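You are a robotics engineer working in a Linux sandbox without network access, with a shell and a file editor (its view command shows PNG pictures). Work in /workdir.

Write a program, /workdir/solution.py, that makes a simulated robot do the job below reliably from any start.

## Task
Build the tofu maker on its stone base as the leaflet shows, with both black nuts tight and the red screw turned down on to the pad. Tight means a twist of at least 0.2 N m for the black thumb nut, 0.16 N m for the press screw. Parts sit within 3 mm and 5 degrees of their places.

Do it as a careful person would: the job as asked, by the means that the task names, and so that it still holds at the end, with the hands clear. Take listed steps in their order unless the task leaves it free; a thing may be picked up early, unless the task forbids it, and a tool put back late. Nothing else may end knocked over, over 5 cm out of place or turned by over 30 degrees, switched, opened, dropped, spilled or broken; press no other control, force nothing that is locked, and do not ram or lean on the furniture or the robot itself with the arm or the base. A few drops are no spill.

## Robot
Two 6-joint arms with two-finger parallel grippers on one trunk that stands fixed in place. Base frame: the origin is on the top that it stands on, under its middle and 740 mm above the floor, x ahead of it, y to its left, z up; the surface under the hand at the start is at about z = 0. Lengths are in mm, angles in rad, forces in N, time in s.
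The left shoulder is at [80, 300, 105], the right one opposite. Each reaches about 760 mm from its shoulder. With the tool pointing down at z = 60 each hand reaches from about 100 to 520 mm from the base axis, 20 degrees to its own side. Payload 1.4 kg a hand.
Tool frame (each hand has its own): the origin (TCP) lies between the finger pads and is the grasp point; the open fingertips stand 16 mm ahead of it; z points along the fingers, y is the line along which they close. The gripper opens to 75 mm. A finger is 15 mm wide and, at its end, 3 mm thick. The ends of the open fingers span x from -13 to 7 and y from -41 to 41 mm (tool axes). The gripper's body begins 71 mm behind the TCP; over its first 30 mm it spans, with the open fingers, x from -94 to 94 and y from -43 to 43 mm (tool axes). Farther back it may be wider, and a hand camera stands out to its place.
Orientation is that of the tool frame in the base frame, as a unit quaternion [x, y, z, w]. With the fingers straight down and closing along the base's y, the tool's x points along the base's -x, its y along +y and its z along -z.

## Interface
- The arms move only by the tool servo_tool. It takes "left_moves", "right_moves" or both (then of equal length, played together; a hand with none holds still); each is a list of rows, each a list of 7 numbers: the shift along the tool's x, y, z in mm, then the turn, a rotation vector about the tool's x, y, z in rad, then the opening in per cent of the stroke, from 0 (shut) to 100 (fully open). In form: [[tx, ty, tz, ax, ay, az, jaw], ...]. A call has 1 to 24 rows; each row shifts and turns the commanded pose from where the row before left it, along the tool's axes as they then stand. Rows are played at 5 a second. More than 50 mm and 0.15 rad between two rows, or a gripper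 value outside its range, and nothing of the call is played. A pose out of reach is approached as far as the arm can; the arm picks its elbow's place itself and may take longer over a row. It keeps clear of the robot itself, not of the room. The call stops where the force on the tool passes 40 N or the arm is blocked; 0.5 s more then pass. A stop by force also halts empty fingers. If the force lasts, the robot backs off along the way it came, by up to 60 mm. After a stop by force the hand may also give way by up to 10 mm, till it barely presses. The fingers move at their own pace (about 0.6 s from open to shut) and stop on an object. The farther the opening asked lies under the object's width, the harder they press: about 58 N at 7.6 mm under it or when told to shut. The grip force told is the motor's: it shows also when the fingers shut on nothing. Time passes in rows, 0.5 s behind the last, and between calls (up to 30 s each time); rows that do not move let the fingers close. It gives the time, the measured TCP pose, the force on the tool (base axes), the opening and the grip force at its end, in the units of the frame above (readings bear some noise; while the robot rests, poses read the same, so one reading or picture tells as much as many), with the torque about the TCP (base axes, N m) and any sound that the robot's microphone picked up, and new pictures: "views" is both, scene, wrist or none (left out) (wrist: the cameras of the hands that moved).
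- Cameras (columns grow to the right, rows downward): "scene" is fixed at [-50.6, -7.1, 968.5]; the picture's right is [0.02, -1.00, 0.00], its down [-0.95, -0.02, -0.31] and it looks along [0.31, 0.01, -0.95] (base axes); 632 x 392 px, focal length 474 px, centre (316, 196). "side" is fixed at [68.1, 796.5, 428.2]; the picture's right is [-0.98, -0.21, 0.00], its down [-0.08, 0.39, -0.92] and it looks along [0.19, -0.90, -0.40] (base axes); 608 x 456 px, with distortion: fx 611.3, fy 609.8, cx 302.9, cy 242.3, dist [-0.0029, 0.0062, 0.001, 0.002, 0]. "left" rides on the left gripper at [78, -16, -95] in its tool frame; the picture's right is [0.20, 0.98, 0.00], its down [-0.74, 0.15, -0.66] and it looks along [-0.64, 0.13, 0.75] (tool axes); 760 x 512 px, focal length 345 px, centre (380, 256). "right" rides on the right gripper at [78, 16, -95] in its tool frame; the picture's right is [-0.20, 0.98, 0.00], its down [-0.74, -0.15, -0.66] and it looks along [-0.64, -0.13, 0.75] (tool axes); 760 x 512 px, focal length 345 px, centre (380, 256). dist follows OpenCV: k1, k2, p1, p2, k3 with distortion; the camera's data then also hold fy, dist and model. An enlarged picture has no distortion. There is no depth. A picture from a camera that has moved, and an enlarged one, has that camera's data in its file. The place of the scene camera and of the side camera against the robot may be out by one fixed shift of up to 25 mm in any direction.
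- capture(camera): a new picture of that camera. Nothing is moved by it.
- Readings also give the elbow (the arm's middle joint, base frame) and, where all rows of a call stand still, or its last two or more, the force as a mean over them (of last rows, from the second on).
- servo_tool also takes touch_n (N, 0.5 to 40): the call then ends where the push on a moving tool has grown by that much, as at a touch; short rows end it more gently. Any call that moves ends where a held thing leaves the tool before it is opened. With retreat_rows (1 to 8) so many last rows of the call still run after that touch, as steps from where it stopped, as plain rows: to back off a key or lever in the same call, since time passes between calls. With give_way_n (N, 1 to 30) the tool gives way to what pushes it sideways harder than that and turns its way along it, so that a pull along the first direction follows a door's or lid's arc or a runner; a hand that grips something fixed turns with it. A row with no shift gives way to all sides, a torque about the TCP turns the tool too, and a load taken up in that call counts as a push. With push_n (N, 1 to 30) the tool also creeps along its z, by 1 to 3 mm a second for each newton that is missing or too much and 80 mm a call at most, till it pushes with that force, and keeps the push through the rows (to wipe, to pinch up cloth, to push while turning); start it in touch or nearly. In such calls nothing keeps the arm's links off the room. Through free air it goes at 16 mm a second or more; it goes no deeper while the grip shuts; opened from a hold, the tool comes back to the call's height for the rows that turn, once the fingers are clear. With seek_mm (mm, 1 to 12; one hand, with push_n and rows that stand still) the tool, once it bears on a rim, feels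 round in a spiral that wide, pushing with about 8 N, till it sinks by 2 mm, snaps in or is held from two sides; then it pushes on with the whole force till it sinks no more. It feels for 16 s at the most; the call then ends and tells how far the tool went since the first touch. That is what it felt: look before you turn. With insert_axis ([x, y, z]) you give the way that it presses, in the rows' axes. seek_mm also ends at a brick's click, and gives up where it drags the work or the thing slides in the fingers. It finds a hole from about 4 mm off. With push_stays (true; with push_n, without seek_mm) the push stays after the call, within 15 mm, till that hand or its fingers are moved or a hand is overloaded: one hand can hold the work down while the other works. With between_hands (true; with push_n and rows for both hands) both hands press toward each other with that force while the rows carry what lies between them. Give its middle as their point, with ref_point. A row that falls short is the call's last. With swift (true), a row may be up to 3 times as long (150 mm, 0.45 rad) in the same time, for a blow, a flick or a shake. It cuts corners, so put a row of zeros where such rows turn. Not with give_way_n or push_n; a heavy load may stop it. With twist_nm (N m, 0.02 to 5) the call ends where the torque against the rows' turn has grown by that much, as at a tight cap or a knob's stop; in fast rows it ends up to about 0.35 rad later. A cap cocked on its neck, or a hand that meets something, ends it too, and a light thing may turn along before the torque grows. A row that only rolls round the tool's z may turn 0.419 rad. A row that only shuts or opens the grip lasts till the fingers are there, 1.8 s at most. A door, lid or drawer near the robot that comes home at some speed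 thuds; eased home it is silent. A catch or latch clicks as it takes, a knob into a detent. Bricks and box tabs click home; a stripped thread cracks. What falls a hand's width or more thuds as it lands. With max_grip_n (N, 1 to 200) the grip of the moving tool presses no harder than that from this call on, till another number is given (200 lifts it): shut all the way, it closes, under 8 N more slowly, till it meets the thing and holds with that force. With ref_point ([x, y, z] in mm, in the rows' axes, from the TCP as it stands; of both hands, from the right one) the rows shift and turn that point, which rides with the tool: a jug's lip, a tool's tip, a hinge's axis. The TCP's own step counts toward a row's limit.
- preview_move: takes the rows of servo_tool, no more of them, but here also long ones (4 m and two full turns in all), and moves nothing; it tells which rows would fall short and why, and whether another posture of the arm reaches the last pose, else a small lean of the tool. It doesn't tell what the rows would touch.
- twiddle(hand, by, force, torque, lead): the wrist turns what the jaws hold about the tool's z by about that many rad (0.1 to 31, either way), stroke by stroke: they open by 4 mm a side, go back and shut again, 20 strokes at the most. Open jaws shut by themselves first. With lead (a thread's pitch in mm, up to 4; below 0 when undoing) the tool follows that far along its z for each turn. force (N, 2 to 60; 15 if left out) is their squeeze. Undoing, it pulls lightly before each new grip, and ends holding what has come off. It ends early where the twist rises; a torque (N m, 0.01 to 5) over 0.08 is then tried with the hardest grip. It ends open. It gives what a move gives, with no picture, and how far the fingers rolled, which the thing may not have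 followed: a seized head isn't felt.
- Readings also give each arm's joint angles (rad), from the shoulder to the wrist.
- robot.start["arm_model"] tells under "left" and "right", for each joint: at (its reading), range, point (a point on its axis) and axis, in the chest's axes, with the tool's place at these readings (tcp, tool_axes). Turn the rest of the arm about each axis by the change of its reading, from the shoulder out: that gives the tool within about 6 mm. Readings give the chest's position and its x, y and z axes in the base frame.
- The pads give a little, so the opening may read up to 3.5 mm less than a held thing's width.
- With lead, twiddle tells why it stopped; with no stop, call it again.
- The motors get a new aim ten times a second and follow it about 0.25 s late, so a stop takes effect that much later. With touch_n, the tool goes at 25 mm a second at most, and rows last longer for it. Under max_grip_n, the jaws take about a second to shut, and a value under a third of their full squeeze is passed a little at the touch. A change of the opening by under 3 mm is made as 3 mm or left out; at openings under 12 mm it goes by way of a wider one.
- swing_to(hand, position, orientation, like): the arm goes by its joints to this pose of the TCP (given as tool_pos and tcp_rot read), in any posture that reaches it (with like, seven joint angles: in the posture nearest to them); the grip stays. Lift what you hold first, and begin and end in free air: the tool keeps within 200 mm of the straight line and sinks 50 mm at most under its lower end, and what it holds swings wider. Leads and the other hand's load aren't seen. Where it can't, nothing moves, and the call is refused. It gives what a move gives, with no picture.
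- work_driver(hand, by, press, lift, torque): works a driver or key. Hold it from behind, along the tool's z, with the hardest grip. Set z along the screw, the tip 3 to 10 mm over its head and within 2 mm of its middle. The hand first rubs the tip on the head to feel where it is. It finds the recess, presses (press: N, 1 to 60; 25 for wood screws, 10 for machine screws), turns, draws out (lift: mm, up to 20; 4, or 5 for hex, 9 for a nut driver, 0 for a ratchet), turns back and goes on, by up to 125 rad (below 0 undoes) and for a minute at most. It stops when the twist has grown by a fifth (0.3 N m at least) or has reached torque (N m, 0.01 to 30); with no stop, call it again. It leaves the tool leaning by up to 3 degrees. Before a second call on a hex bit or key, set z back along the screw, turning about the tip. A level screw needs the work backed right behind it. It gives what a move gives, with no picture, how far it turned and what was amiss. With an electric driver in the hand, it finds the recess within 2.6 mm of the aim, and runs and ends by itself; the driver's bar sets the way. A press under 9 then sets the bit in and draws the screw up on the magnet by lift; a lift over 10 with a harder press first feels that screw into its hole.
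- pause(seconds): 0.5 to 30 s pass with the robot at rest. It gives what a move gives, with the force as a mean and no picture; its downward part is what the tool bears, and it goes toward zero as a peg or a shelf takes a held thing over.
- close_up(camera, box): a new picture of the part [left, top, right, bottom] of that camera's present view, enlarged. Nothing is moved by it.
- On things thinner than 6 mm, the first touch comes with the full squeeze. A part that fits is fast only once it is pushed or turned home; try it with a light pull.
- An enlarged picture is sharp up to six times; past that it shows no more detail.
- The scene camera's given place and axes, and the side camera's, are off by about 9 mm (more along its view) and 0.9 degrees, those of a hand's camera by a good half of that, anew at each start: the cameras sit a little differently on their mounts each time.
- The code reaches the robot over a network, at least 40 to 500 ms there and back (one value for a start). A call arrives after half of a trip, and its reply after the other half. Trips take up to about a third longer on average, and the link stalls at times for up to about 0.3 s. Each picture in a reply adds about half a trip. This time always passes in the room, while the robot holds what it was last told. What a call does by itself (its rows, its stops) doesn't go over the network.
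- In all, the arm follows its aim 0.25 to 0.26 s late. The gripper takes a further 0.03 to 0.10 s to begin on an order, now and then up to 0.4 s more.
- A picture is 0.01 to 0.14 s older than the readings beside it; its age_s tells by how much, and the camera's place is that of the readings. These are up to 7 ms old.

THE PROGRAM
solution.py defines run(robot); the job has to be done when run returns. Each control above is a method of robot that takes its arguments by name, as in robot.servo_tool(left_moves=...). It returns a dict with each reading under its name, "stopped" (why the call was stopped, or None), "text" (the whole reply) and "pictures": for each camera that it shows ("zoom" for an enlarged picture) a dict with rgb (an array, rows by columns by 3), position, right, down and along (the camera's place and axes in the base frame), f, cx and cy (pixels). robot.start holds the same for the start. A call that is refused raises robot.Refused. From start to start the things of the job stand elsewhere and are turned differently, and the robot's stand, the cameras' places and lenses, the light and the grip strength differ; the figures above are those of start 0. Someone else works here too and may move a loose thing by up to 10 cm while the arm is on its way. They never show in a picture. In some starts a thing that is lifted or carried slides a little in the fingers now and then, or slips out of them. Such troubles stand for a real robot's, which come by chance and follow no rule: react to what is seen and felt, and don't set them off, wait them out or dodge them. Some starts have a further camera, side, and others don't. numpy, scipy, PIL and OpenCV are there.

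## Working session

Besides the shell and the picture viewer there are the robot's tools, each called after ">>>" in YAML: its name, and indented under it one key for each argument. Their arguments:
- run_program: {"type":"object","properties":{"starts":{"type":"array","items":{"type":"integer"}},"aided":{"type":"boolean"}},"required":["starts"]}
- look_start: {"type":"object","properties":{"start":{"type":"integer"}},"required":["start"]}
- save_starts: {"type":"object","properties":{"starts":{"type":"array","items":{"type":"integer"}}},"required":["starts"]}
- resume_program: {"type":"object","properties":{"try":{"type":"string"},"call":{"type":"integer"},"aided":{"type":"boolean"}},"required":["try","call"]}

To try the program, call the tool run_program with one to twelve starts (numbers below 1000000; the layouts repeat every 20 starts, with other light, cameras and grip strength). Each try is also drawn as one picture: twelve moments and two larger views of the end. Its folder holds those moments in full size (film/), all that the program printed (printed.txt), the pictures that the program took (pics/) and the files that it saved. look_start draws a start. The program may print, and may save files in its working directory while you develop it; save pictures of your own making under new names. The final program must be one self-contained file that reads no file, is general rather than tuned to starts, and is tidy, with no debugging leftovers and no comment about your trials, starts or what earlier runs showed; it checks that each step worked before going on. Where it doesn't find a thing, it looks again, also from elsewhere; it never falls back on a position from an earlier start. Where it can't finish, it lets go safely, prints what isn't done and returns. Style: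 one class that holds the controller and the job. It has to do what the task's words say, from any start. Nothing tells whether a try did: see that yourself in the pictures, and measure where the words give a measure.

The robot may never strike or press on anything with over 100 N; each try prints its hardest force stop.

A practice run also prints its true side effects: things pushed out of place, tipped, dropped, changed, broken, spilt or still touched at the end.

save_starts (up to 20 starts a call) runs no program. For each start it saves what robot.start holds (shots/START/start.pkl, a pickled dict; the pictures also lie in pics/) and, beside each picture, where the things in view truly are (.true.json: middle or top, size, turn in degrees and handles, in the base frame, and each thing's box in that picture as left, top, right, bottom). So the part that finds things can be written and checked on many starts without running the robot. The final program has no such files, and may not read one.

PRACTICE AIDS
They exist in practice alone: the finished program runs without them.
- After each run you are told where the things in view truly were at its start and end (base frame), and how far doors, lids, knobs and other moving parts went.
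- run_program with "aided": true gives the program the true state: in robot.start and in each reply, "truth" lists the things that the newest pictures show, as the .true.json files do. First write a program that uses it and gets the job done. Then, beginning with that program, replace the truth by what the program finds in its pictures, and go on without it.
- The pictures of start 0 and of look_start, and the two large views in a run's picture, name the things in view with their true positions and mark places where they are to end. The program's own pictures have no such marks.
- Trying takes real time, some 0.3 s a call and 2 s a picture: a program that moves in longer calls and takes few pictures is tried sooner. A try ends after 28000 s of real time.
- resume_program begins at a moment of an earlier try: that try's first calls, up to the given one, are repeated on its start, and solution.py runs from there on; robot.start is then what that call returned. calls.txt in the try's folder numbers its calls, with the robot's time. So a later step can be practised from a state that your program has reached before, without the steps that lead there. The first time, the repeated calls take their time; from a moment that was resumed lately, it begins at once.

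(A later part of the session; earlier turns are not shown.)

```bash
cd /workdir && ls && wc -l src/* && cat build.sh
```

```text
__pycache__
build.sh
pics
runs
shots
solution.py
src
src_029
src_032
start0
tmp
     6 src/a_doc.py
   100 src/a_math.py
   135 src/b_shape.py
   146 src/c_parts.py
   237 src/d_fit.py
   230 src/e_arm.py
   234 src/f_find.py
   390 src/g_core.py
   243 src/h_find.py
   238 src/i_handle.py
   138 src/j_turn.py
   101 src/k_job.py
     4 src/z_run.py
  2202 total
#!/bin/bash
# build.sh final | build.sh <dev file>
cd /workdir
if [ "$1" = final ]; then cat src/*.py | grep -v '^ *log(' > solution.py; else cat $(ls src/*.py | grep -v z_run) tmp/devjob.py "$1" > solution.py; fi
python3 -m py_compile solution.py && wc -l solution.py
```

```bash
cd /workdir && cat src/a_doc* src/a_math* src/b_shape*
```

```text
"""Builds the tofu maker: plate, long walls, short walls, board, pad, beam, both nuts and the press screw.

The parts are found by their tops in the scene camera's picture and then followed by fitting their edges to every
picture of the hand cameras. The same fits tell how far each arm truly is from its readings. Each step is checked
in a picture before the next begins, and after a mishap the job goes on from what is then seen.
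"""
import itertools
from contextlib import suppress
from functools import partial
from types import SimpleNamespace

import cv2
import numpy as np
from scipy.linalg import block_diag
from scipy.spatial import ConvexHull
from scipy.spatial.transform import Rotation

X, Y, Z = np.eye(3)
DEG = np.pi / 180


# ---------------------------------------------------------------- rigid motions

def unit(v):
    v = np.asarray(v, float)
    return v / np.maximum(np.linalg.norm(v, axis=-1, keepdims=True), 1e-12)


def dot(a, b):
    return np.einsum("...i,...i->...", a, b)


def cross(a, b):
    a, b = np.asarray(a, float), np.asarray(b, float)
    return a[..., [1, 2, 0]] * b[..., [2, 0, 1]] - a[..., [2, 0, 1]] * b[..., [1, 2, 0]]


def turn(vector):
    return cv2.Rodrigues(np.asarray(vector, float))[0]


def turn_vector(matrix):
    return Rotation.from_matrix(matrix).as_rotvec()


def pose(place=(0, 0, 0), axes=None):
    T = np.eye(4)
    T[:3, 3] = place
    if axes is not None:
        T[:3, :3] = axes
    return T


def flat_pose(x, y, z=0.0, yaw=0.0):
    return pose((x, y, z), turn(Z * yaw))


def inverse(T):
    return pose(-T[:3, :3].T @ T[:3, 3], T[:3, :3].T)


def apply(T, points):
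    return np.asarray(points, float) @ T[:3, :3].T + T[:3, 3]


def nudged(T, step):
    """T after a shift and a turn along its own axes."""
    return T @ pose(step[:3], turn(step[3:]))


def between(A, B):
    """The shift and turn, along A's axes, that lead from A to B."""
    D = inverse(A) @ B
    return np.r_[D[:3, 3], turn_vector(D[:3, :3])]


def shifted(T, shift):
    return pose(T[:3, 3] + shift, T[:3, :3])


def yaw_of(T):
    return np.arctan2(T[1, 0], T[0, 0])


def wrap(angle, period=2 * np.pi):
    return (angle + period / 2) % period - period / 2


def spread(*sigmas):
    """A pose covariance from three sigmas in mm and three in degrees."""
    return np.diag((np.array(sigmas, float) * [1, 1, 1, DEG, DEG, DEG]) ** 2)


def carrier(T):
    """The matrix that turns a small motion of a frame into that of a frame that rides on it at T."""
    R = T[:3, :3].T
    return np.block([[R, R @ cross(T[:3, 3], np.eye(3))], [np.zeros((3, 3)), R]])


def carried(cov, T):
    return carrier(T) @ cov @ carrier(T).T


def levelled(T, height):
    return flat_pose(*T[:2, 3], height, yaw_of(T))


# ---------------------------------------------------------------- shapes
# A shape is a list of short edge pieces, which are matched with the pictures,
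# and a list of convex solids, which hide what lies behind them.

CONVEX, CONCAVE, TUBE = range(3)
PIECE_MM = 4.0


def new_shape():
    return SimpleNamespace(rows=[], solids=[], skins=[])


def add_pieces(shape, points, tangents, face_a, face_b, length, radius, kind, weight):
    n = len(points)
    vectors = [np.broadcast_to(v, (n, 3)) for v in (points, tangents, face_a, face_b)]
    shape.rows.append(np.hstack(vectors + [np.tile([length, radius, kind, weight], (n, 1))]))


def add_line(shape, start, end, face_a, face_b, radius=0.0, kind=CONVEX, weight=1.0):
    start, end = np.array(start, float), np.array(end, float)
    along = unit(end - start)
    length = np.linalg.norm(end - start) - 2 * (0.5 if kind == TUBE else radius + 0.3)
    n = max(1, round(length / PIECE_MM))
    offsets = ((np.arange(n) + 0.5) / n - 0.5) * length
    add_pieces(shape, (start + end) / 2 + offsets[:, None] * along, along, unit(face_a), unit(face_b),
               length / n, radius, kind, weight)


def add_rim(shape, centre, size, face_a, face_b, radius=0.0, kind=CONVEX, weight=1.0):
    """A level circle; its two faces are given as (outward, upward)."""
    n = int(np.clip(round(size * 2), 8, 24))
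    angles = (np.arange(n) + 0.5) * 2 * np.pi / n
    out = np.c_[np.cos(angles), np.sin(angles), np.zeros(n)]
    a, b = (unit(out * face[0] + Z * face[1]) for face in (face_a, face_b))
    add_pieces(shape, centre + out * size, cross(Z, out), a, b, 2 * np.pi * size / n, radius, kind, weight)


def add_solid(shape, corners):
    """A convex solid: its planes, and points all along its edges."""
    corners = np.array(corners, float)
    hull = ConvexHull(corners)
    planes = hull.equations.round(6)
    skin = [corners[hull.vertices]]
    for face, neighbours in enumerate(hull.neighbors):
        for k, other in enumerate(neighbours):
            if face < other and planes[face, :3] @ planes[other, :3] < 0.9999:
                a, b = corners[np.delete(hull.simplices[face], k)]
                skin.append(np.linspace(a, b, int(np.linalg.norm(b - a) / 7) + 2)[1:-1])
    shape.solids.append(np.unique(planes, axis=0))
    shape.skins.append(np.vstack(skin))


def box_corners(low, high):
    return np.array([(x, y, z) for x in (low[0], high[0]) for y in (low[1], high[1]) for z in (low[2], high[2])], float)


def add_prism(shape, outline, axes, span, radius=0.0, weight=1.0):
    """The edges of a counter-clockwise outline, drawn out along the third axis."""
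    u, v, w = axes
    corners = [u * a + v * b for a, b in outline]
    sides = [unit(corners[(i + 1) % len(corners)] - c) for i, c in enumerate(corners)]
    normals = [u * (side @ v) - v * (side @ u) for side in sides]
    for i, corner in enumerate(corners):
        following = corners[(i + 1) % len(corners)]
        for level, face in zip(span, (-w, w)):
            add_line(shape, corner + w * level, following + w * level, normals[i], face, radius, weight=weight)
        convex = sides[i] @ normals[i - 1] < 0
        add_line(shape, corner + w * span[0], corner + w * span[1], normals[i - 1], normals[i],
                 radius if convex else 0.0, CONVEX if convex else CONCAVE, weight)


def add_box(shape, centre, size, radius=0.0, weight=1.0):
    """A box that stands on the given centre of its underside."""
    low = np.array(centre, float) - [size[0] / 2, size[1] / 2, 0]
    high = low + size
    outline = [(low[0], low[1]), (high[0], low[1]), (high[0], high[1]), (low[0], high[1])]
    add_prism(shape, outline, (X, Y, Z), (low[2], high[2]), radius, weight)
    add_solid(shape, box_corners(low, high))


def add_turned(shape, foot, profile, radius=0.0, weight=1.0):
    """An upright turned part, from its (radius, height) profile, bottom first."""
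    foot = np.array(foot, float)
    faces = [(0, -1)] + [unit([b[1] - a[1], a[0] - b[0]]) for a, b in zip(profile, profile[1:])] + [(0, 1)]
    for i, (size, height) in enumerate(profile):
        add_rim(shape, foot + Z * height, size, faces[i], faces[i + 1], radius, weight=weight)
    for (size, low), (next_size, high) in zip(profile, profile[1:]):
        if size == next_size:
            for side in (X, -X):
                add_line(shape, foot + Z * low, foot + Z * high, side, side, size, TUBE, weight)
    angles = np.arange(12) * np.pi / 6
    add_solid(shape, [foot + (size * np.cos(a), size * np.sin(a), height) for size, height in profile for a in angles])


def add_hole(shape, centre, size, up=1, weight=1.0):
    add_rim(shape, np.array(centre, float), size, (0, up), (-1, 0), weight=weight)


def ball_round(points):
    centre = (points.min(0) + points.max(0)) / 2
    return centre, np.linalg.norm(points - centre, axis=1).max()


def finished(shape):
    rows = np.vstack(shape.rows) if shape.rows else np.zeros((0, 16))
    skin = np.vstack(shape.skins)
    points = np.random.default_rng(0).uniform(skin.min(0), skin.max(0), (2000, 3))
    inner = points[np.any([(points @ planes[:, :3].T + planes[:, 3]).max(1) < 0 for planes in shape.solids], axis=0)]
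    return SimpleNamespace(point=rows[:, 0:3], tangent=rows[:, 3:6], face_a=rows[:, 6:9], face_b=rows[:, 9:12],
                           length=rows[:, 12], radius=rows[:, 13], kind=rows[:, 14], weight=rows[:, 15],
                           solids=shape.solids, skins=shape.skins, balls=[ball_round(s) for s in shape.skins],
                           skin=skin, inner=inner[:100], ball=ball_round(skin))


def distance_to(shape, points, limit):
    """How near the points (in the shape's frame) come to its solids, up to the limit."""
    for planes, (centre, size) in zip(shape.solids, shape.balls):
        near = points[dot(points - centre, points - centre) < (size + max(limit, 0)) ** 2]
        if len(near):
            limit = min(limit, (near @ planes[:, :3].T + planes[:, 3]).max(1).min())
    return limit


def distance_between(a, pose_a, b, pose_b, limit):
    """The gap between two shapes, up to the limit; below 0 where they overlap."""
    T = inverse(pose_a) @ pose_b
    if np.linalg.norm(apply(T, b.ball[0]) - a.ball[0]) > a.ball[1] + b.ball[1] + max(limit, 0):
        return limit
    return distance_to(b, apply(inverse(T), a.skin), distance_to(a, apply(T, b.skin), limit))


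def distance_to_line(points, start, end):
    along = np.clip((points - start) @ (end - start) / dot(end - start, end - start), 0, 1)
    return np.linalg.norm(points - start - along[:, None] * (end - start), axis=1).min()
```

```bash
cd /workdir && cat src/c_parts*
```

```text
# ---------------------------------------------------------------- the kit and the gripper
# Each part's frame lies in the middle of its underside, x along its length.

SLAB_TOP, POST_X, SHOULDER, POST_TOP = 32.0, 108.0, 142.0, 176.0
LONG_WALL_Y, SHORT_WALL_X, WALL_HEIGHT = 37.0, 61.0, 60.0


def base_shape():
    s = new_shape()
    add_box(s, (0, 0, 0), (250, 130, SLAB_TOP), 3.0, 0.7)
    for side in (-1, 1):
        add_turned(s, (side * POST_X, 0, 0), [(7.5, SLAB_TOP), (7.5, SHOULDER)])
        add_turned(s, (side * POST_X, 0, 0), [(4, SHOULDER), (4, POST_TOP - 1), (3, POST_TOP)])
        add_turned(s, (side * 30, 0, SLAB_TOP), [(4, 0), (4, 7.5), (2.5, 9)])
        add_box(s, (0, side * 46.8, SLAB_TOP), (90, 5.5, 8), 1.3, 0.6)
        for end in (-1, 1):
            add_box(s, (end * 89, side * LONG_WALL_Y, SLAB_TOP), (5.5, 20, 8), 1.3, 0.6)
    return finished(s)


def plate_shape():
    s = new_shape()
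    add_box(s, (0, 0, 0), (108, 60, 12), 0.6)
    for side in (-1, 1):
        add_hole(s, (side * 30, 0, 12), 4.8)
        for k in range(-3, 4):
            add_hole(s, (k * 15, side * 18, 12), 1.8)
    return finished(s)


def wall_shape(length, notch_x, notches_up):
    end, inner, outer, top, floor = length / 2, notch_x - 6.5, notch_x + 6.5, WALL_HEIGHT, 29.5
    half = [(end, 0), (end, top), (outer, top), (outer, floor), (inner, floor), (inner, top)]
    ring = half + [(-x, z) for x, z in half[::-1]]
    blocks = [(-end, end, 0, floor), (-inner, inner, floor, top), (outer, end, floor, top), (-end, -outer, floor, top)]
    if not notches_up:
        ring = [(x, top - z) for x, z in ring[::-1]]
        blocks = [(a, b, top - high, top - low) for a, b, low, high in blocks]
    s = new_shape()
    add_prism(s, ring, (X, Z, Y), (-6, 6), 0.6)
    for a, b, low, high in blocks:
        add_solid(s, box_corners((a, -6, low), (b, 6, high)))
    return finished(s)


def board_shape():
    s = new_shape()
    add_box(s, (0, 0, 0), (107, 59, 12), 2.0)
    add_box(s, (0, 0, 12), (148, 22, 20), 2.0)
    add_turned(s, (0, 0, 32), [(4, 0), (4, 6.5), (2.5, 8)])
    return finished(s)


def pad_shape():
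    s = new_shape()
    add_turned(s, (0, 0, 0), [(14, 0), (14, 14.5), (12.5, 16)])
    add_hole(s, (0, 0, 0), 4.5, -1, 2.0)
    return finished(s)


def beam_shape():
    s = new_shape()
    add_box(s, (0, 0, 0), (246, 30, 20))
    for x, size in ((-POST_X, 4.6), (0, 5.3), (POST_X, 4.6)):
        add_hole(s, (x, 0, 20), size, weight=2.0)
    return finished(s)


def nut_shape():
    s = new_shape()
    add_turned(s, (0, 0, 0), [(8, 0), (8, 5)], weight=0.5)
    add_turned(s, (0, 0, 0), [(12.75, 5), (12.75, 16)])
    add_hole(s, (0, 0, 16), 4.25)
    add_hole(s, (0, 0, 0), 4.25, -1)
    return finished(s)


def screw_shape():
    s = new_shape()
    add_turned(s, (0, 0, 0), [(4.7, 0), (4.7, 52)], weight=0.7)
    angles = (np.arange(48) + 0.5) * np.pi / 24
    size, rate = 19.25 + 2.6 * np.cos(6 * angles), -15.6 * np.sin(6 * angles)
    out = np.c_[np.cos(angles), np.sin(angles), np.zeros(48)]
    tangent = unit(out * rate[:, None] + cross(Z, out) * size[:, None])
    for height, face, radius in ((52, -Z, 0.5), (70, Z, 1.0)):
        add_pieces(s, out * size[:, None] + Z * height, tangent, cross(tangent, Z), face, 2.9, radius, CONVEX, 1.0)
    for lobe in range(6):
        axes = turn(Z * lobe * np.pi / 3)
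        for side in (X, -X):
            add_line(s, axes @ (17.6, 0, 52), axes @ (17.6, 0, 69), side, side, 4.25, TUBE)
        lump = [(0, -8), (0, 8), (14, -8), (14, 8), (21.5, -1.5), (21.5, 1.5)]
        add_solid(s, [axes @ (x, y, z) for x, y in lump for z in (52, 70)])
    return finished(s)


def hull_shape(*hulls):
    s = new_shape()
    for corners in hulls:
        add_solid(s, corners)
    return finished(s)


def finger_shape(side):
    """A finger with its pad in the plane y = 0."""
    s = new_shape()
    flip = np.array([1, side, 1])
    tip_in, tip_out, tip_back = (5.7, 0, 14.9), (5.7, 2.8, 14.9), (-6.9, 0, 14.9)
    knee, root_out, root_in, heel = (5.9, 7.5, -12.1), (5.8, 19.8, -41.1), (12.4, 2.8, -41.1), (-46.5, 1.8, -31.1)
    for start, end, faces in ((tip_in, root_in, (X, -Y)), (tip_out, knee, (X, Y)), (knee, root_out, (X, Y)),
                              (tip_in, tip_out, (X, Z)), (tip_in, tip_back, (-Y, Z)), (tip_back, heel, (-Y, Z - X))):
        start, end = flip * start, flip * end
        along = unit(end - start)
        add_line(s, start, end, *(flip * face - along * (flip * face @ along) for face in faces))
    levels = [(16, -7, 7, 0, 3), (-11, -29, 8, 0, 7.5), (-34, -50, 10, 1, 18), (-50, -76, 12, 1, 26), (-71, -94, 14, 1, 33)]
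    for pair in zip(levels, levels[1:]):
        add_solid(s, [flip * (x, y, z) for z, back, front, inner, outer in pair
                      for x in (back, front) for y in (inner, outer)])
    return finished(s)


def palm_shape():
    angles = np.arange(8) * np.pi / 4
    motor = [(-44 + 34 * np.cos(a), 34 * np.sin(a), z) for a in angles for z in (-90, -200)]
    return hull_shape(box_corners((-94, -43, -92), (7, 43, -71)), box_corners((-90, -17, -112), (-70, 17, -90)), motor)


def lens_shape(side):
    """The hand camera on its stalk; side is the sign of its y."""
    axes = np.array([[-0.203 * side, 0.979, 0], [-0.738, -0.153 * side, -0.657], [-0.643, -0.133 * side, 0.754]])
    cube = box_corners((-12, -12, -25), (12, 12, 0)) @ axes + (78, 16 * side, -95)
    stalk = np.vstack([box_corners((-6, -6, -6), (6, 6, 6)) + end for end in ((-15, 0, -135), (80, 17 * side, -112))])
    return hull_shape(cube, stalk)


FINGERS = {side: finger_shape(side) for side in (1, -1)}
PALM = palm_shape()
LENSES = {"left": lens_shape(-1), "right": lens_shape(1)}
SHAPES = {"base": base_shape(), "plate": plate_shape(), "board": board_shape(), "pad": pad_shape(),
          "long wall": wall_shape(170, SHORT_WALL_X, True), "short wall": wall_shape(120, LONG_WALL_Y, False),
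          "beam": beam_shape(), "nut": nut_shape(), "screw": screw_shape()}

# What a part that stands raised at the start stands in: a stretch of the rack, or the screw's stand at any turn.
RACK = hull_shape(box_corners((-32, -22, 0), (32, 22, 20)))
STAND = hull_shape([(34 * np.cos(a), 34 * np.sin(a), z) for a in np.arange(12) * np.pi / 6 for z in (0, 32)])
HOLDERS = {"long wall": RACK, "short wall": RACK, "screw": STAND}
```

```bash
cd /workdir && cat src/d_fit* src/e_arm*
```

```text
# ---------------------------------------------------------------- fitting shapes to pictures

def new_frame(local, parent=None, shape=None, margin=0.0):
    """A rigid frame; its shape hides what lies within the margin (mm) round it."""
    return SimpleNamespace(local=local, parent=parent, shape=shape, margin=margin)


def chain(frame):
    return [] if frame is None else chain(frame.parent) + [frame]


def world(frame):
    return frame.local if frame.parent is None else world(frame.parent) @ frame.local


def camera_pose(picture):
    axes = np.c_[picture["right"], picture["down"], picture["along"]]
    return pose(picture["position"], Rotation.from_matrix(axes).as_matrix())


def new_view(picture, frame, hands=()):
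    rgb = np.ascontiguousarray(picture["rgb"])
    f, cx, cy = picture["f"], picture["cx"] - 0.5, picture["cy"] - 0.5
    if "dist" in picture:
        lens = np.array([[f, 0, cx], [0, picture.get("fy", f), cy], [0, 0, 1]])
        rgb = cv2.undistort(rgb, lens, np.array(picture["dist"], float), None,
                            np.array([[f, 0, cx], [0, f, cy], [0, 0, 1]]))
    smooth = cv2.GaussianBlur(rgb.astype(np.float32), (0, 0), 0.6)
    slopes = [cv2.Scharr(smooth, cv2.CV_32F, *way, scale=1 / 32) for way in ((1, 0), (0, 1))]
    return SimpleNamespace(rgb=rgb, smooth=smooth, slopes=slopes, f=f, centre=np.array([cx, cy]),
                           size=np.array(rgb.shape[1::-1]), frame=frame, hands=list(hands))


def frozen(view):
    """The view, with its camera and the hands kept where they are now."""
    frame, *hands = (new_frame(world(part), None, part.shape, part.margin) for part in [view.frame] + view.hands)
    return SimpleNamespace(**dict(vars(view), frame=frame, hands=hands))


def project(view, points):
    """The pixels of points that are given in the camera's frame."""
    return view.centre + view.f * points[..., :2] / np.maximum(points[..., 2:], 1.0)


def pixels_of(view, points):
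    return project(view, apply(inverse(world(view.frame)), points))


def sample(image, pixels):
    flat = pixels.reshape(len(pixels), -1, 2).astype(np.float32)
    values = cv2.remap(image, flat, None, cv2.INTER_LINEAR, borderMode=cv2.BORDER_REPLICATE)
    return values.reshape(pixels.shape[:-1] + image.shape[2:])


def hidden(points, eye, blockers, own=None):
    """Which of the points (world frame) lie behind a solid as seen from the eye."""
    out = np.zeros(len(points), bool)
    for body in blockers:
        back = inverse(world(body))
        start = apply(back, points)
        ray = apply(back, eye) - start
        squared = dot(ray, ray)
        grown = -0.3 if body is own else body.margin - 0.3
        for planes, (centre, size) in zip(body.shape.solids, body.shape.balls):
            nearest = start + ray * np.clip(dot(centre - start, ray) / squared, 0, 1)[:, None] - centre
            near = np.flatnonzero(~out & (dot(nearest, nearest) < (size + 2 * abs(grown)) ** 2))
            if len(near):
                height = start[near] @ planes[:, :3].T + planes[:, 3] - grown
                rate = ray[near] @ planes[:, :3].T
                crossing = -height / np.where(np.abs(rate) < 1e-9, 1e-9, rate)
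                enters = np.where(rate <= -1e-9, crossing, 0).max(1)
                leaves = np.where(rate > -1e-9, crossing, 1).min(1)
                out[near] = np.maximum(enters, 0) < np.minimum(leaves, 1)
    return out


def outline(view, body, blockers):
    """The edge pieces of a body that a view should show, and how they lie in it."""
    s = body.shape
    T, camera = world(body), world(view.frame)
    toward = unit(apply(inverse(T), camera[:3, 3]) - s.point)
    front_a, front_b = dot(s.face_a, toward), dot(s.face_b, toward)
    middle = unit(s.face_a + s.face_b)
    across = unit(cross(s.tangent, toward))
    tube = s.kind == TUBE
    crease = ~tube & (front_a > 0) & (front_b > 0)
    limb = tube | (s.kind == CONVEX) & ((front_a > 0) != (front_b > 0))
    across *= np.where(tube, middle[:, 0], np.where(dot(across, middle) < 0, -1, 1))[:, None]
    inset = np.where(tube, 0, s.radius / (1 + dot(s.face_a, s.face_b)))[:, None] * (s.face_a + s.face_b)
    local = s.point - inset + s.radius[:, None] * np.where(crease[:, None], middle, across)
    to_camera = inverse(camera) @ T
    points = apply(to_camera, local)
    pixel = project(view, points)
    run = project(view, points + s.tangent @ to_camera[:3, :3].T * 0.1) - pixel
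    length = np.linalg.norm(run, axis=1) * 10 * s.length
    keep = np.flatnonzero((crease | limb) & (points[:, 2] > 15) & (length > 0.5)
                          & (pixel > 3).all(1) & (pixel < view.size - 4).all(1))
    surface = np.where(tube[:, None], local, s.point)
    keep = keep[~hidden(apply(T, surface[keep]), camera[:3, 3], blockers + view.hands, body)]
    along = unit(run[keep])
    normal = along[:, ::-1] * [1, -1]
    outward = project(view, points[keep] + across[keep] @ to_camera[:3, :3].T * 0.1) - pixel[keep]
    normal *= np.where(dot(normal, outward) < 0, -1, 1)[:, None]
    blur_mm = np.where(crease, 0.15 + 0.5 * s.radius, 0.12)[keep]
    return SimpleNamespace(view=view, body=body, index=keep, local=local[keep], pixel=pixel[keep], along=along,
                           normal=normal, length=length[keep], limb=limb[keep],
                           sigma=np.hypot(0.3, blur_mm * view.f / points[keep, 2]),
                           weight=(s.weight * np.where(crease, 0.5, 1) * np.minimum(length / 5, 1))[keep])


def find_edges(seen, reach):
    """Adds to each piece the strongest image edges within reach along its normal."""
    steps = np.arange(-reach - 1, reach + 2, dtype=float)
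    sideways = np.array([-0.36, -0.12, 0.12, 0.36]) * np.minimum(seen.length, 14)[:, None]
    spots = (seen.pixel[:, None, None] + steps[:, None, None] * seen.normal[:, None, None]
             + sideways[:, None, :, None] * seen.along[:, None, None])
    gx, gy = (sample(slope, spots).mean(2) for slope in seen.view.slopes)
    level = sample(seen.view.smooth, spots[:, :, 1]).mean(2)
    nx, ny = seen.normal[:, 0, None, None], seen.normal[:, 1, None, None]
    rise, drift = gx * nx + gy * ny, gx * ny - gy * nx
    slope = np.sqrt(dot(rise, rise))
    strength = np.sqrt(np.maximum(slope ** 2 - 3 * dot(drift, drift), 0)) / (level + 40)
    before, here, after = slope[:, :-2], slope[:, 1:-1], slope[:, 2:]
    strength = np.where((here > before) & (here >= after), strength[:, 1:-1], 0)
    offset = steps[1:-1] + np.clip(0.5 * (before - after) / np.minimum(before + after - 2 * here, -1e-6), -0.5, 0.5)
    best = np.argsort(-strength, axis=1)[:, :6]
    strength = np.take_along_axis(strength, best, 1)
    seen.offset = np.take_along_axis(offset, best, 1)
    seen.strength = strength ** 2 / (strength ** 2 + 0.07 ** 2) * (strength > 0.02)


def sensitivity(seen, frames, way=None):
    """How far each piece moves along its normal, or another way (px), for small motions of the frames."""
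    way = seen.normal if way is None else np.broadcast_to(way, seen.normal.shape)
    camera = world(seen.view.frame)
    points = apply(world(seen.body), seen.local)
    local = apply(inverse(camera), points)
    pull = np.c_[way, -dot(way, local[:, :2]) / local[:, 2]] * (seen.view.f / local[:, 2:])
    pull = pull @ camera[:3, :3].T
    rows = np.zeros((len(points), 6 * len(frames)))
    body_chain, camera_chain = ({id(f) for f in chain(end)} for end in (seen.body, seen.view.frame))
    for i, frame in enumerate(frames):
        sign = (id(frame) in body_chain) - (id(frame) in camera_chain)
        if sign:
            T = world(frame)
            rows[:, 6 * i:6 * i + 3] = sign * pull @ T[:3, :3]
            rows[:, 6 * i + 3:6 * i + 6] = sign * cross(points - T[:3, 3], pull) @ T[:3, :3]
    return rows


def look_for(views, bodies, blockers, reach):
    found = [outline(view, body, blockers) for view in views for body in bodies]
    found = [seen for seen in found if len(seen.index)]
    for seen in found:
        find_edges(seen, reach)
    return found


def support(found):
    """How much of the expected edge length lies on image edges: (share, amount)."""
    hits = total = 0.0
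    for seen in found:
        close = np.exp(-0.5 * (seen.offset / (seen.sigma[:, None] + 0.5)) ** 2)
        hits += seen.weight @ (np.sqrt(seen.strength) * close).max(1)
        total += seen.weight.sum()
    return hits / max(total, 1e-6), hits


def fit(views, bodies, blockers, frames, prior, widest=10.0, homes=None):
    """Moves the frames so that the bodies' edges meet the pictures' edges; gives their new covariance."""
    homes = homes or [frame.local for frame in frames]
    hessian = prior_weight = np.linalg.inv(prior)
    play = None
    while play is None or play > 0.3:
        found = [seen for seen in (outline(view, body, blockers) for view in views for body in bodies) if len(seen.index)]
        if not found:
            break
        rows = np.vstack([sensitivity(seen, frames) for seen in found])
        leeway = 1 + 2 * np.sqrt(dot(rows @ prior, rows))
        play = min(widest, np.percentile(leeway, 95)) if play is None else play * (0.7 if play > 3 else 0.5)
        for seen in found:
            find_edges(seen, int(2.5 * play) + 3)
        offset, strength, sigma, weight = (np.concatenate([getattr(seen, key) for seen in found])
                                           for key in ("offset", "strength", "sigma", "weight"))
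        home = np.concatenate([between(frame.local, start) for frame, start in zip(frames, homes)])
        step, leeway = np.zeros(rows.shape[1]), np.minimum(leeway, play)
        for shrink in (1.0, 1.0, 0.85, 0.85, 0.7, 0.6):
            width = np.hypot(sigma + 0.2, leeway * shrink)[:, None]
            odds = strength * np.exp(-0.5 * ((offset - (rows @ step)[:, None]) / width) ** 2)
            total = odds.sum(1) + 1e-9
            trust = 0.15 * weight * total / (total + 0.1) / (sigma ** 2 + (0.25 * leeway) ** 2)
            hessian = rows.T @ (rows * trust[:, None]) + prior_weight
            step = np.linalg.solve(hessian, rows.T @ (trust * dot(odds, offset) / total) + prior_weight @ home)
        for i, frame in enumerate(frames):
            frame.local = nudged(frame.local, step[6 * i:6 * i + 6])
    return np.linalg.inv(hessian)


def edge_distances(view):
    """For each of eight directions, how far each pixel lies from an image edge whose normal has that direction."""
    if not hasattr(view, "distances"):
        gx, gy = view.slopes
        channel = np.argmax(gx ** 2 + gy ** 2, axis=2)[..., None]
        gain = 1000 / (view.smooth.mean(2) + 40)
        gx, gy = (np.take_along_axis(slope, channel, 2)[..., 0] * gain for slope in (gx, gy))
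        edges = cv2.Canny(gx.astype(np.int16), gy.astype(np.int16), 18, 40, L2gradient=True) > 0
        angle = np.arctan2(gy, gx)
        masks = [edges & (np.abs(wrap(angle - k * np.pi / 8, np.pi)) < 0.3) for k in range(8)]
        view.distances = np.array([cv2.distanceTransform((~mask).astype(np.uint8), cv2.DIST_L2, 3) for mask in masks])
    return view.distances


def likely_steps(view, bodies, blockers, frames, prior, draws, count=4):
    """A few motions of the frames, drawn from the prior and bred on, that bring the bodies' edges near image edges."""
    found = [seen for seen in (outline(view, body, blockers) for body in bodies) if len(seen.index)]
    if not found:
        return []
    root = np.linalg.cholesky(prior)
    weight = np.concatenate([seen.weight / np.sqrt(seen.weight.sum()) for seen in found])
    chosen = draws.choice(len(weight), 300, p=weight / weight.sum())
    pixel, normal = (np.vstack([getattr(seen, key) for seen in found])[chosen] for key in ("pixel", "normal"))
    rates = [np.vstack([sensitivity(seen, frames, way) for seen in found])[chosen] @ root for way in np.eye(2)]
    direction = np.round(np.arctan2(normal[:, 1], normal[:, 0]) / (np.pi / 8)).astype(int) % 8
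    flock = draws.normal(size=(4000, len(prior)))
    for width, jitter in ((8, 0.35), (5, 0.2), (3.5, 0.1), (2.5, 0.05), (2, 0)):
        nearness = np.exp(-edge_distances(view) / width)
        nearness -= np.array([cv2.blur(layer, (61, 61)) for layer in nearness])
        u, v = (np.clip(pixel[:, k] + flock @ rates[k].T + 0.5, 0, view.size[k] - 1).astype(int) for k in (0, 1))
        flock = flock[np.argsort(0.0005 * dot(flock, flock) - nearness[direction, v, u].mean(1))[:60]]
        if jitter:
            flock = np.repeat(flock, 40, axis=0) + jitter * draws.normal(size=(2400, len(prior)))
    picks = []
    for draw in flock:
        if len(picks) < count and all(np.hypot(*(rate @ (draw - other) for rate in rates)).mean() > 4 for other in picks):
            picks.append(draw)
    return [root @ draw for draw in picks]


# ---------------------------------------------------------------- arm kinematics

JOINTS = [0, 1, 3, 4, 5, 6]
STROKE = 75.0
STIFFNESS = np.array([80, 80, 80, 40, 10, 10]) * 1000.0  # N mm a rad

# The terms of an arm's error: for each joint an offset, a backlash, a sag and a passing play, then how the tool and
# the arm's foot are set off. The readings are taken to be right about the TCP's place at the start.
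OFFSET, BACKLASH, SAG, PLAY, TOOL, FOOT = (slice(6 * i, 6 * i + 6) for i in range(6))
ERROR_SIGMA = np.array([[0.6, 0.5, 0.6, 3.2, 2.0, 2.8], [0.08, 0.03, 0.03, 0.04, 0.08, 0.05],
                        [0.01, 0.3, 0.5, 0.6, 0.6, 0.1], [0.07, 0.06, 0.07, 0.1, 0.1, 0.1],
                        [40, 30, 40, 0.3, 0.3, 0.3], [50, 50, 50, 0.25, 0.25, 0.1]]).ravel() * DEG
ERROR_DRIFT = np.repeat([0.03, 0, 0.1, 0, 0.1, 0.3], 6) * ERROR_SIGMA

# The terms of how far a joint rests from its aim: its friction band, its droop, and a shift of the commanded pose.
BAND = slice(0, 6)
LAG_START = np.r_[np.array([0.27, 0.6, 0.52, 0.4, 0.42, 0.45]) * DEG, np.zeros(9)]
LAG_SIGMA = np.repeat([0.12 * DEG, 0.25 * DEG, 2.0], [6, 6, 3])
LAG_DRIFT = np.repeat([0.01 * DEG, 0.06 * DEG, 0.4], [6, 6, 3])


def new_linkage(start, hand):
    model = start["arm_model"][hand]
    chest = pose(start["chest position"], Rotation.from_matrix(np.array(start["chest axes"]).T).as_matrix())
    tool = pose(model["tcp"], Rotation.from_matrix(np.array(model["tool_axes"]).T).as_matrix())
    return SimpleNamespace(at=np.array(model["at"])[JOINTS], range=np.array(model["range"])[JOINTS],
                           point=apply(chest, np.array(model["point"])[JOINTS]), tool=chest @ tool,
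                           axis=unit(np.array(model["axis"])[JOINTS] @ chest[:3, :3].T))


def forward(linkage, angles):
    """The tool's pose, and a point and the direction of each joint's axis."""
    T, points, axes = np.eye(4), [], []
    for point, axis, change in zip(linkage.point, linkage.axis, angles - linkage.at):
        points.append(T[:3, :3] @ point + T[:3, 3])
        axes.append(T[:3, :3] @ axis)
        R = turn(axis * change)
        T = T @ pose(point - R @ point, R)
    return T @ linkage.tool, np.array(points), np.array(axes)


def gap(A, B):
    """The shift and the turn, along the base's axes, that lead from A to B."""
    return np.r_[B[:3, 3] - A[:3, 3], turn_vector(B[:3, :3] @ A[:3, :3].T)]


def jacobian(T, points, axes):
    return np.vstack([cross(axes, T[:3, 3] - points).T, axes.T])


def solve_joints(linkage, goal, angles):
    """The joint angles nearest to the given ones that reach the goal, or None."""
    scale = np.array([1, 1, 1, 200, 200, 200])
    for _ in range(25):
        T, points, axes = forward(linkage, angles)
        miss = gap(T, goal) * scale
        if np.abs(miss).max() < 0.01:
            return angles
        J = jacobian(T, points, axes) * scale[:, None]
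        step = np.linalg.solve(J.T @ J + 10 * np.eye(6), J.T @ miss)
        angles = angles + step * min(1, 0.5 / np.abs(step).max())
    return None


def hand_pose(place, heading, lean=0.0):
    """Fingers down, the hand camera looking toward the heading, the fingers leaning that way (both in rad)."""
    return pose(place, turn(Z * heading) @ turn(-Y * lean) @ np.diag([-1.0, 1, -1]))


def read_pose(reply, hand):
    return pose(reply[hand + "_tool_pos"], Rotation.from_quat(reply[hand + "_tcp_rot"]).as_matrix())


def read_joints(reply, hand):
    return np.array(reply[hand + "_joint angles"])[JOINTS]


def new_arm(start, hand):
    """Angles are as read, and way is each joint's last direction."""
    tool = new_frame(read_pose(start, hand))
    error = np.zeros(len(ERROR_SIGMA))
    error[BACKLASH] = np.array([-0.1, 0, 0, -0.02, -0.07, -0.02]) * DEG
    return SimpleNamespace(
        hand=hand, linkage=new_linkage(start, hand), tool=tool, command=tool.local, error=error, foot=np.eye(4),
        camera=new_frame(inverse(tool.local) @ camera_pose(start["pictures"][hand]), tool),
        fingers=[new_frame(np.eye(4), tool, FINGERS[side], 1.5) for side in (1, -1)],
        palm=new_frame(np.eye(4), tool, PALM, 2.0), lens=new_frame(np.eye(4), tool, LENSES[hand]),
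        angles=read_joints(start, hand), way=np.zeros(6), lag=LAG_START, lag_cov=np.diag(LAG_SIGMA ** 2),
        jaw=STROKE, opening=STROKE, force=np.zeros(3), torque=np.zeros(3), held=None)


def error_terms(arm, angles, way):
    """The matrix that turns an arm's error terms into joint angle errors."""
    T, points, axes = forward(arm.linkage, angles)
    load = dot(cross(apply(T, (-44, 0, -90)) - points, -Z), axes) / 300
    return np.hstack([np.eye(6), np.diag(way), np.diag(load), np.eye(6), np.zeros((6, 12))])


def foot_error(arm):
    """The motion, in the base frame, by which the whole arm is set off."""
    R = turn(arm.error[FOOT][3:])
    home, bent = (forward(arm.linkage, arm.linkage.at + way * arm.error[OFFSET])[0][:3, 3] for way in (0, 1))
    return pose(home + arm.error[FOOT][:3] - R @ bent, R)


def set_error(arm, error):
    arm.error = error
    arm.foot = foot_error(arm)
    arm.tool.local = true_pose(arm, arm.angles, arm.way)


def true_pose(arm, angles, way=np.zeros(6)):
    """Where the tool truly is at these readings."""
    bent = forward(arm.linkage, angles + error_terms(arm, angles, way) @ arm.error)[0]
    return nudged(arm.foot @ bent, arm.error[TOOL])


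def error_effect(arm):
    """How the tool's true pose, along its own axes, changes with the arm's error terms."""
    terms = error_terms(arm, arm.angles, arm.way)
    now, home = forward(arm.linkage, arm.angles + terms @ arm.error), forward(arm.linkage, arm.linkage.at + arm.error[OFFSET])
    effect = jacobian(*now) @ terms
    effect[:3, OFFSET] -= jacobian(*home)[:3]
    effect[:, FOOT] = np.eye(6)
    effect[:3, FOOT][:, 3:] = cross(np.eye(3), now[0][:3, 3] - home[0][:3, 3]).T
    effect = np.kron(np.eye(2), arm.tool.local[:3, :3].T) @ effect
    effect[:, TOOL] = np.eye(6)
    return effect


def angles_for(arm, goal, near=None, margin=1.5 * DEG):
    """The readings at which the tool is truly at the goal, or None if that is out of the joints' range."""
    if near is None:
        offset = goal[:3, 3] - arm.linkage.point[0]
        bearing = np.arctan2(offset[1], offset[0])
        twist = wrap(np.arctan2(-goal[1, 0], -goal[0, 0]) - bearing)
        senses = np.sign(arm.linkage.axis[[0, 5], 2])
        near = np.array([bearing * senses[0], 0.4, 1.5, 1.0, np.pi / 2, twist * senses[1]])
    angles = solve_joints(arm.linkage, inverse(arm.foot) @ goal @ inverse(nudged(np.eye(4), arm.error[TOOL])), near)
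    if angles is None:
        return None
    angles = angles - error_terms(arm, angles - arm.error[OFFSET], np.zeros(6)) @ arm.error
    return angles if joint_room(arm, angles) > margin else None


def joint_room(arm, angles):
    return min((angles - arm.linkage.range[:, 0]).min(), (arm.linkage.range[:, 1] - angles).min())


def path_through(arm, poses, near):
    """The readings for each of a row of poses, or None if one is out of reach."""
    path = [near]
    for goal in poses:
        path.append(angles_for(arm, goal, path[-1]))
        if path[-1] is None:
            return None


def straight(start, goal, step=15.0, angle=0.1):
    """Poses along the straight way to the goal, at most a step and an angle apart."""
    way = gap(start, goal)
    count = int(max(np.linalg.norm(way[:3]) / step, np.linalg.norm(way[3:]) / angle)) + 1
    return [pose(start[:3, 3] + way[:3] * s, turn(way[3:] * s) @ start[:3, :3]) for s in np.arange(1, count + 1) / count]


def nearest_on(poses, place):
    """The pose along a row of poses that is nearest to a given one."""
    fine = poses[:1] + [step for a, b in zip(poses, poses[1:]) for step in straight(a, b, 0.5, 0.004)]
    return min(fine, key=lambda step: np.linalg.norm(gap(step, place) * (1, 1, 1, 200, 200, 200)))


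def paced(arm, path, pace):
    """The path at one entry a row: pace mm a row at the most, easing in and out."""
    poses = [forward(arm.linkage, angles)[0] for angles in path]
    steps = np.array([gap(a, b) for a, b in zip(poses, poses[1:])])
    rows = np.maximum(np.linalg.norm(steps[:, :3], axis=1) / pace, np.linalg.norm(steps[:, 3:], axis=1) / 0.12)
    run = np.r_[0, np.cumsum(rows + 1e-6)]
    rates = np.ones(int(np.ceil(run[-1])) + (2 if run[-1] > 1.5 else 0))
    if len(rates) > 3:
        rates[0], rates[-2:] = 0.45, (0.6, 0.25)
    marks = np.cumsum(rates) / rates.sum() * run[-1]
    return np.column_stack([np.interp(marks, run, column) for column in np.asarray(path).T])


def strain(arm, point, force, torque=(0, 0, 0)):
    """How far the joints' aims must lie beyond the joints for the hand to press with a force (N) and a torque (N mm)."""
    _, points, axes = forward(arm.linkage, arm.angles)
    return dot(cross(point - points, force) + torque, axes) / STIFFNESS


def lag_terms(arm, angles, way):
    """The matrix that turns an arm's lag terms into how far the aims lie beyond the joints."""
    shifts = np.linalg.lstsq(jacobian(*forward(arm.linkage, angles)), np.eye(6, 3), rcond=1e-5)[0]
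    return np.hstack([np.diag(way), np.eye(6), np.clip(shifts, -DEG, DEG)])


def slack_aim(arm, angles):
    """The aims that leave the joints at these readings with no strain."""
    return angles + lag_terms(arm, angles, np.zeros(6)) @ arm.lag


def learn_lag(arm, before, aim, last_step):
    """Learns from where the joints came to rest in free air, and from those that stuck under more than their band."""
    moved = (np.abs(arm.angles - before) > 0.4 * DEG) & (np.abs(last_step) > 0.05 * DEG)
    pull = aim - slack_aim(arm, arm.angles)
    told = moved | (np.abs(pull) > 1.6 * arm.lag[BAND])
    terms = lag_terms(arm, arm.angles, np.where(moved, np.sign(last_step), 1.6 * np.sign(pull)))[told]
    surprise = (aim - arm.angles)[told] - terms @ arm.lag
    cov = arm.lag_cov + np.diag(LAG_DRIFT ** 2) * min(0.1 + np.abs(arm.angles - before).max(), 1)
    gain = cov @ terms.T @ np.linalg.inv(terms @ cov @ terms.T + np.diag((DEG ** 2 + surprise ** 2) / 16))
    arm.lag, arm.lag_cov = arm.lag + gain @ surprise, cov - gain @ terms @ cov


def aims_for(arm, path):
    """The joint aims that make the joints follow the path in spite of friction and backlash."""
    band = arm.lag[BAND]
    lag = np.clip(solve_joints(arm.linkage, arm.command, arm.angles) - slack_aim(arm, arm.angles), -2 * band, 2 * band)
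    before, way, aims = arm.angles + arm.error[BACKLASH] * arm.way, arm.way.copy(), []
    for angles in path:
        step = angles - before
        moving = np.abs(step) > 0.02 * DEG
        way = np.where(moving, np.sign(step), way)
        firm = np.clip(0.7 + np.abs(angles - arm.angles) / (2 * DEG), 0, 1) * band
        lag = np.where(moving, way * np.where(firm < band, np.maximum(lag * way, firm), firm), lag)
        before = np.where(moving, angles, before)
        aims.append(slack_aim(arm, angles) - arm.error[BACKLASH] * way + lag)
    return aims
```

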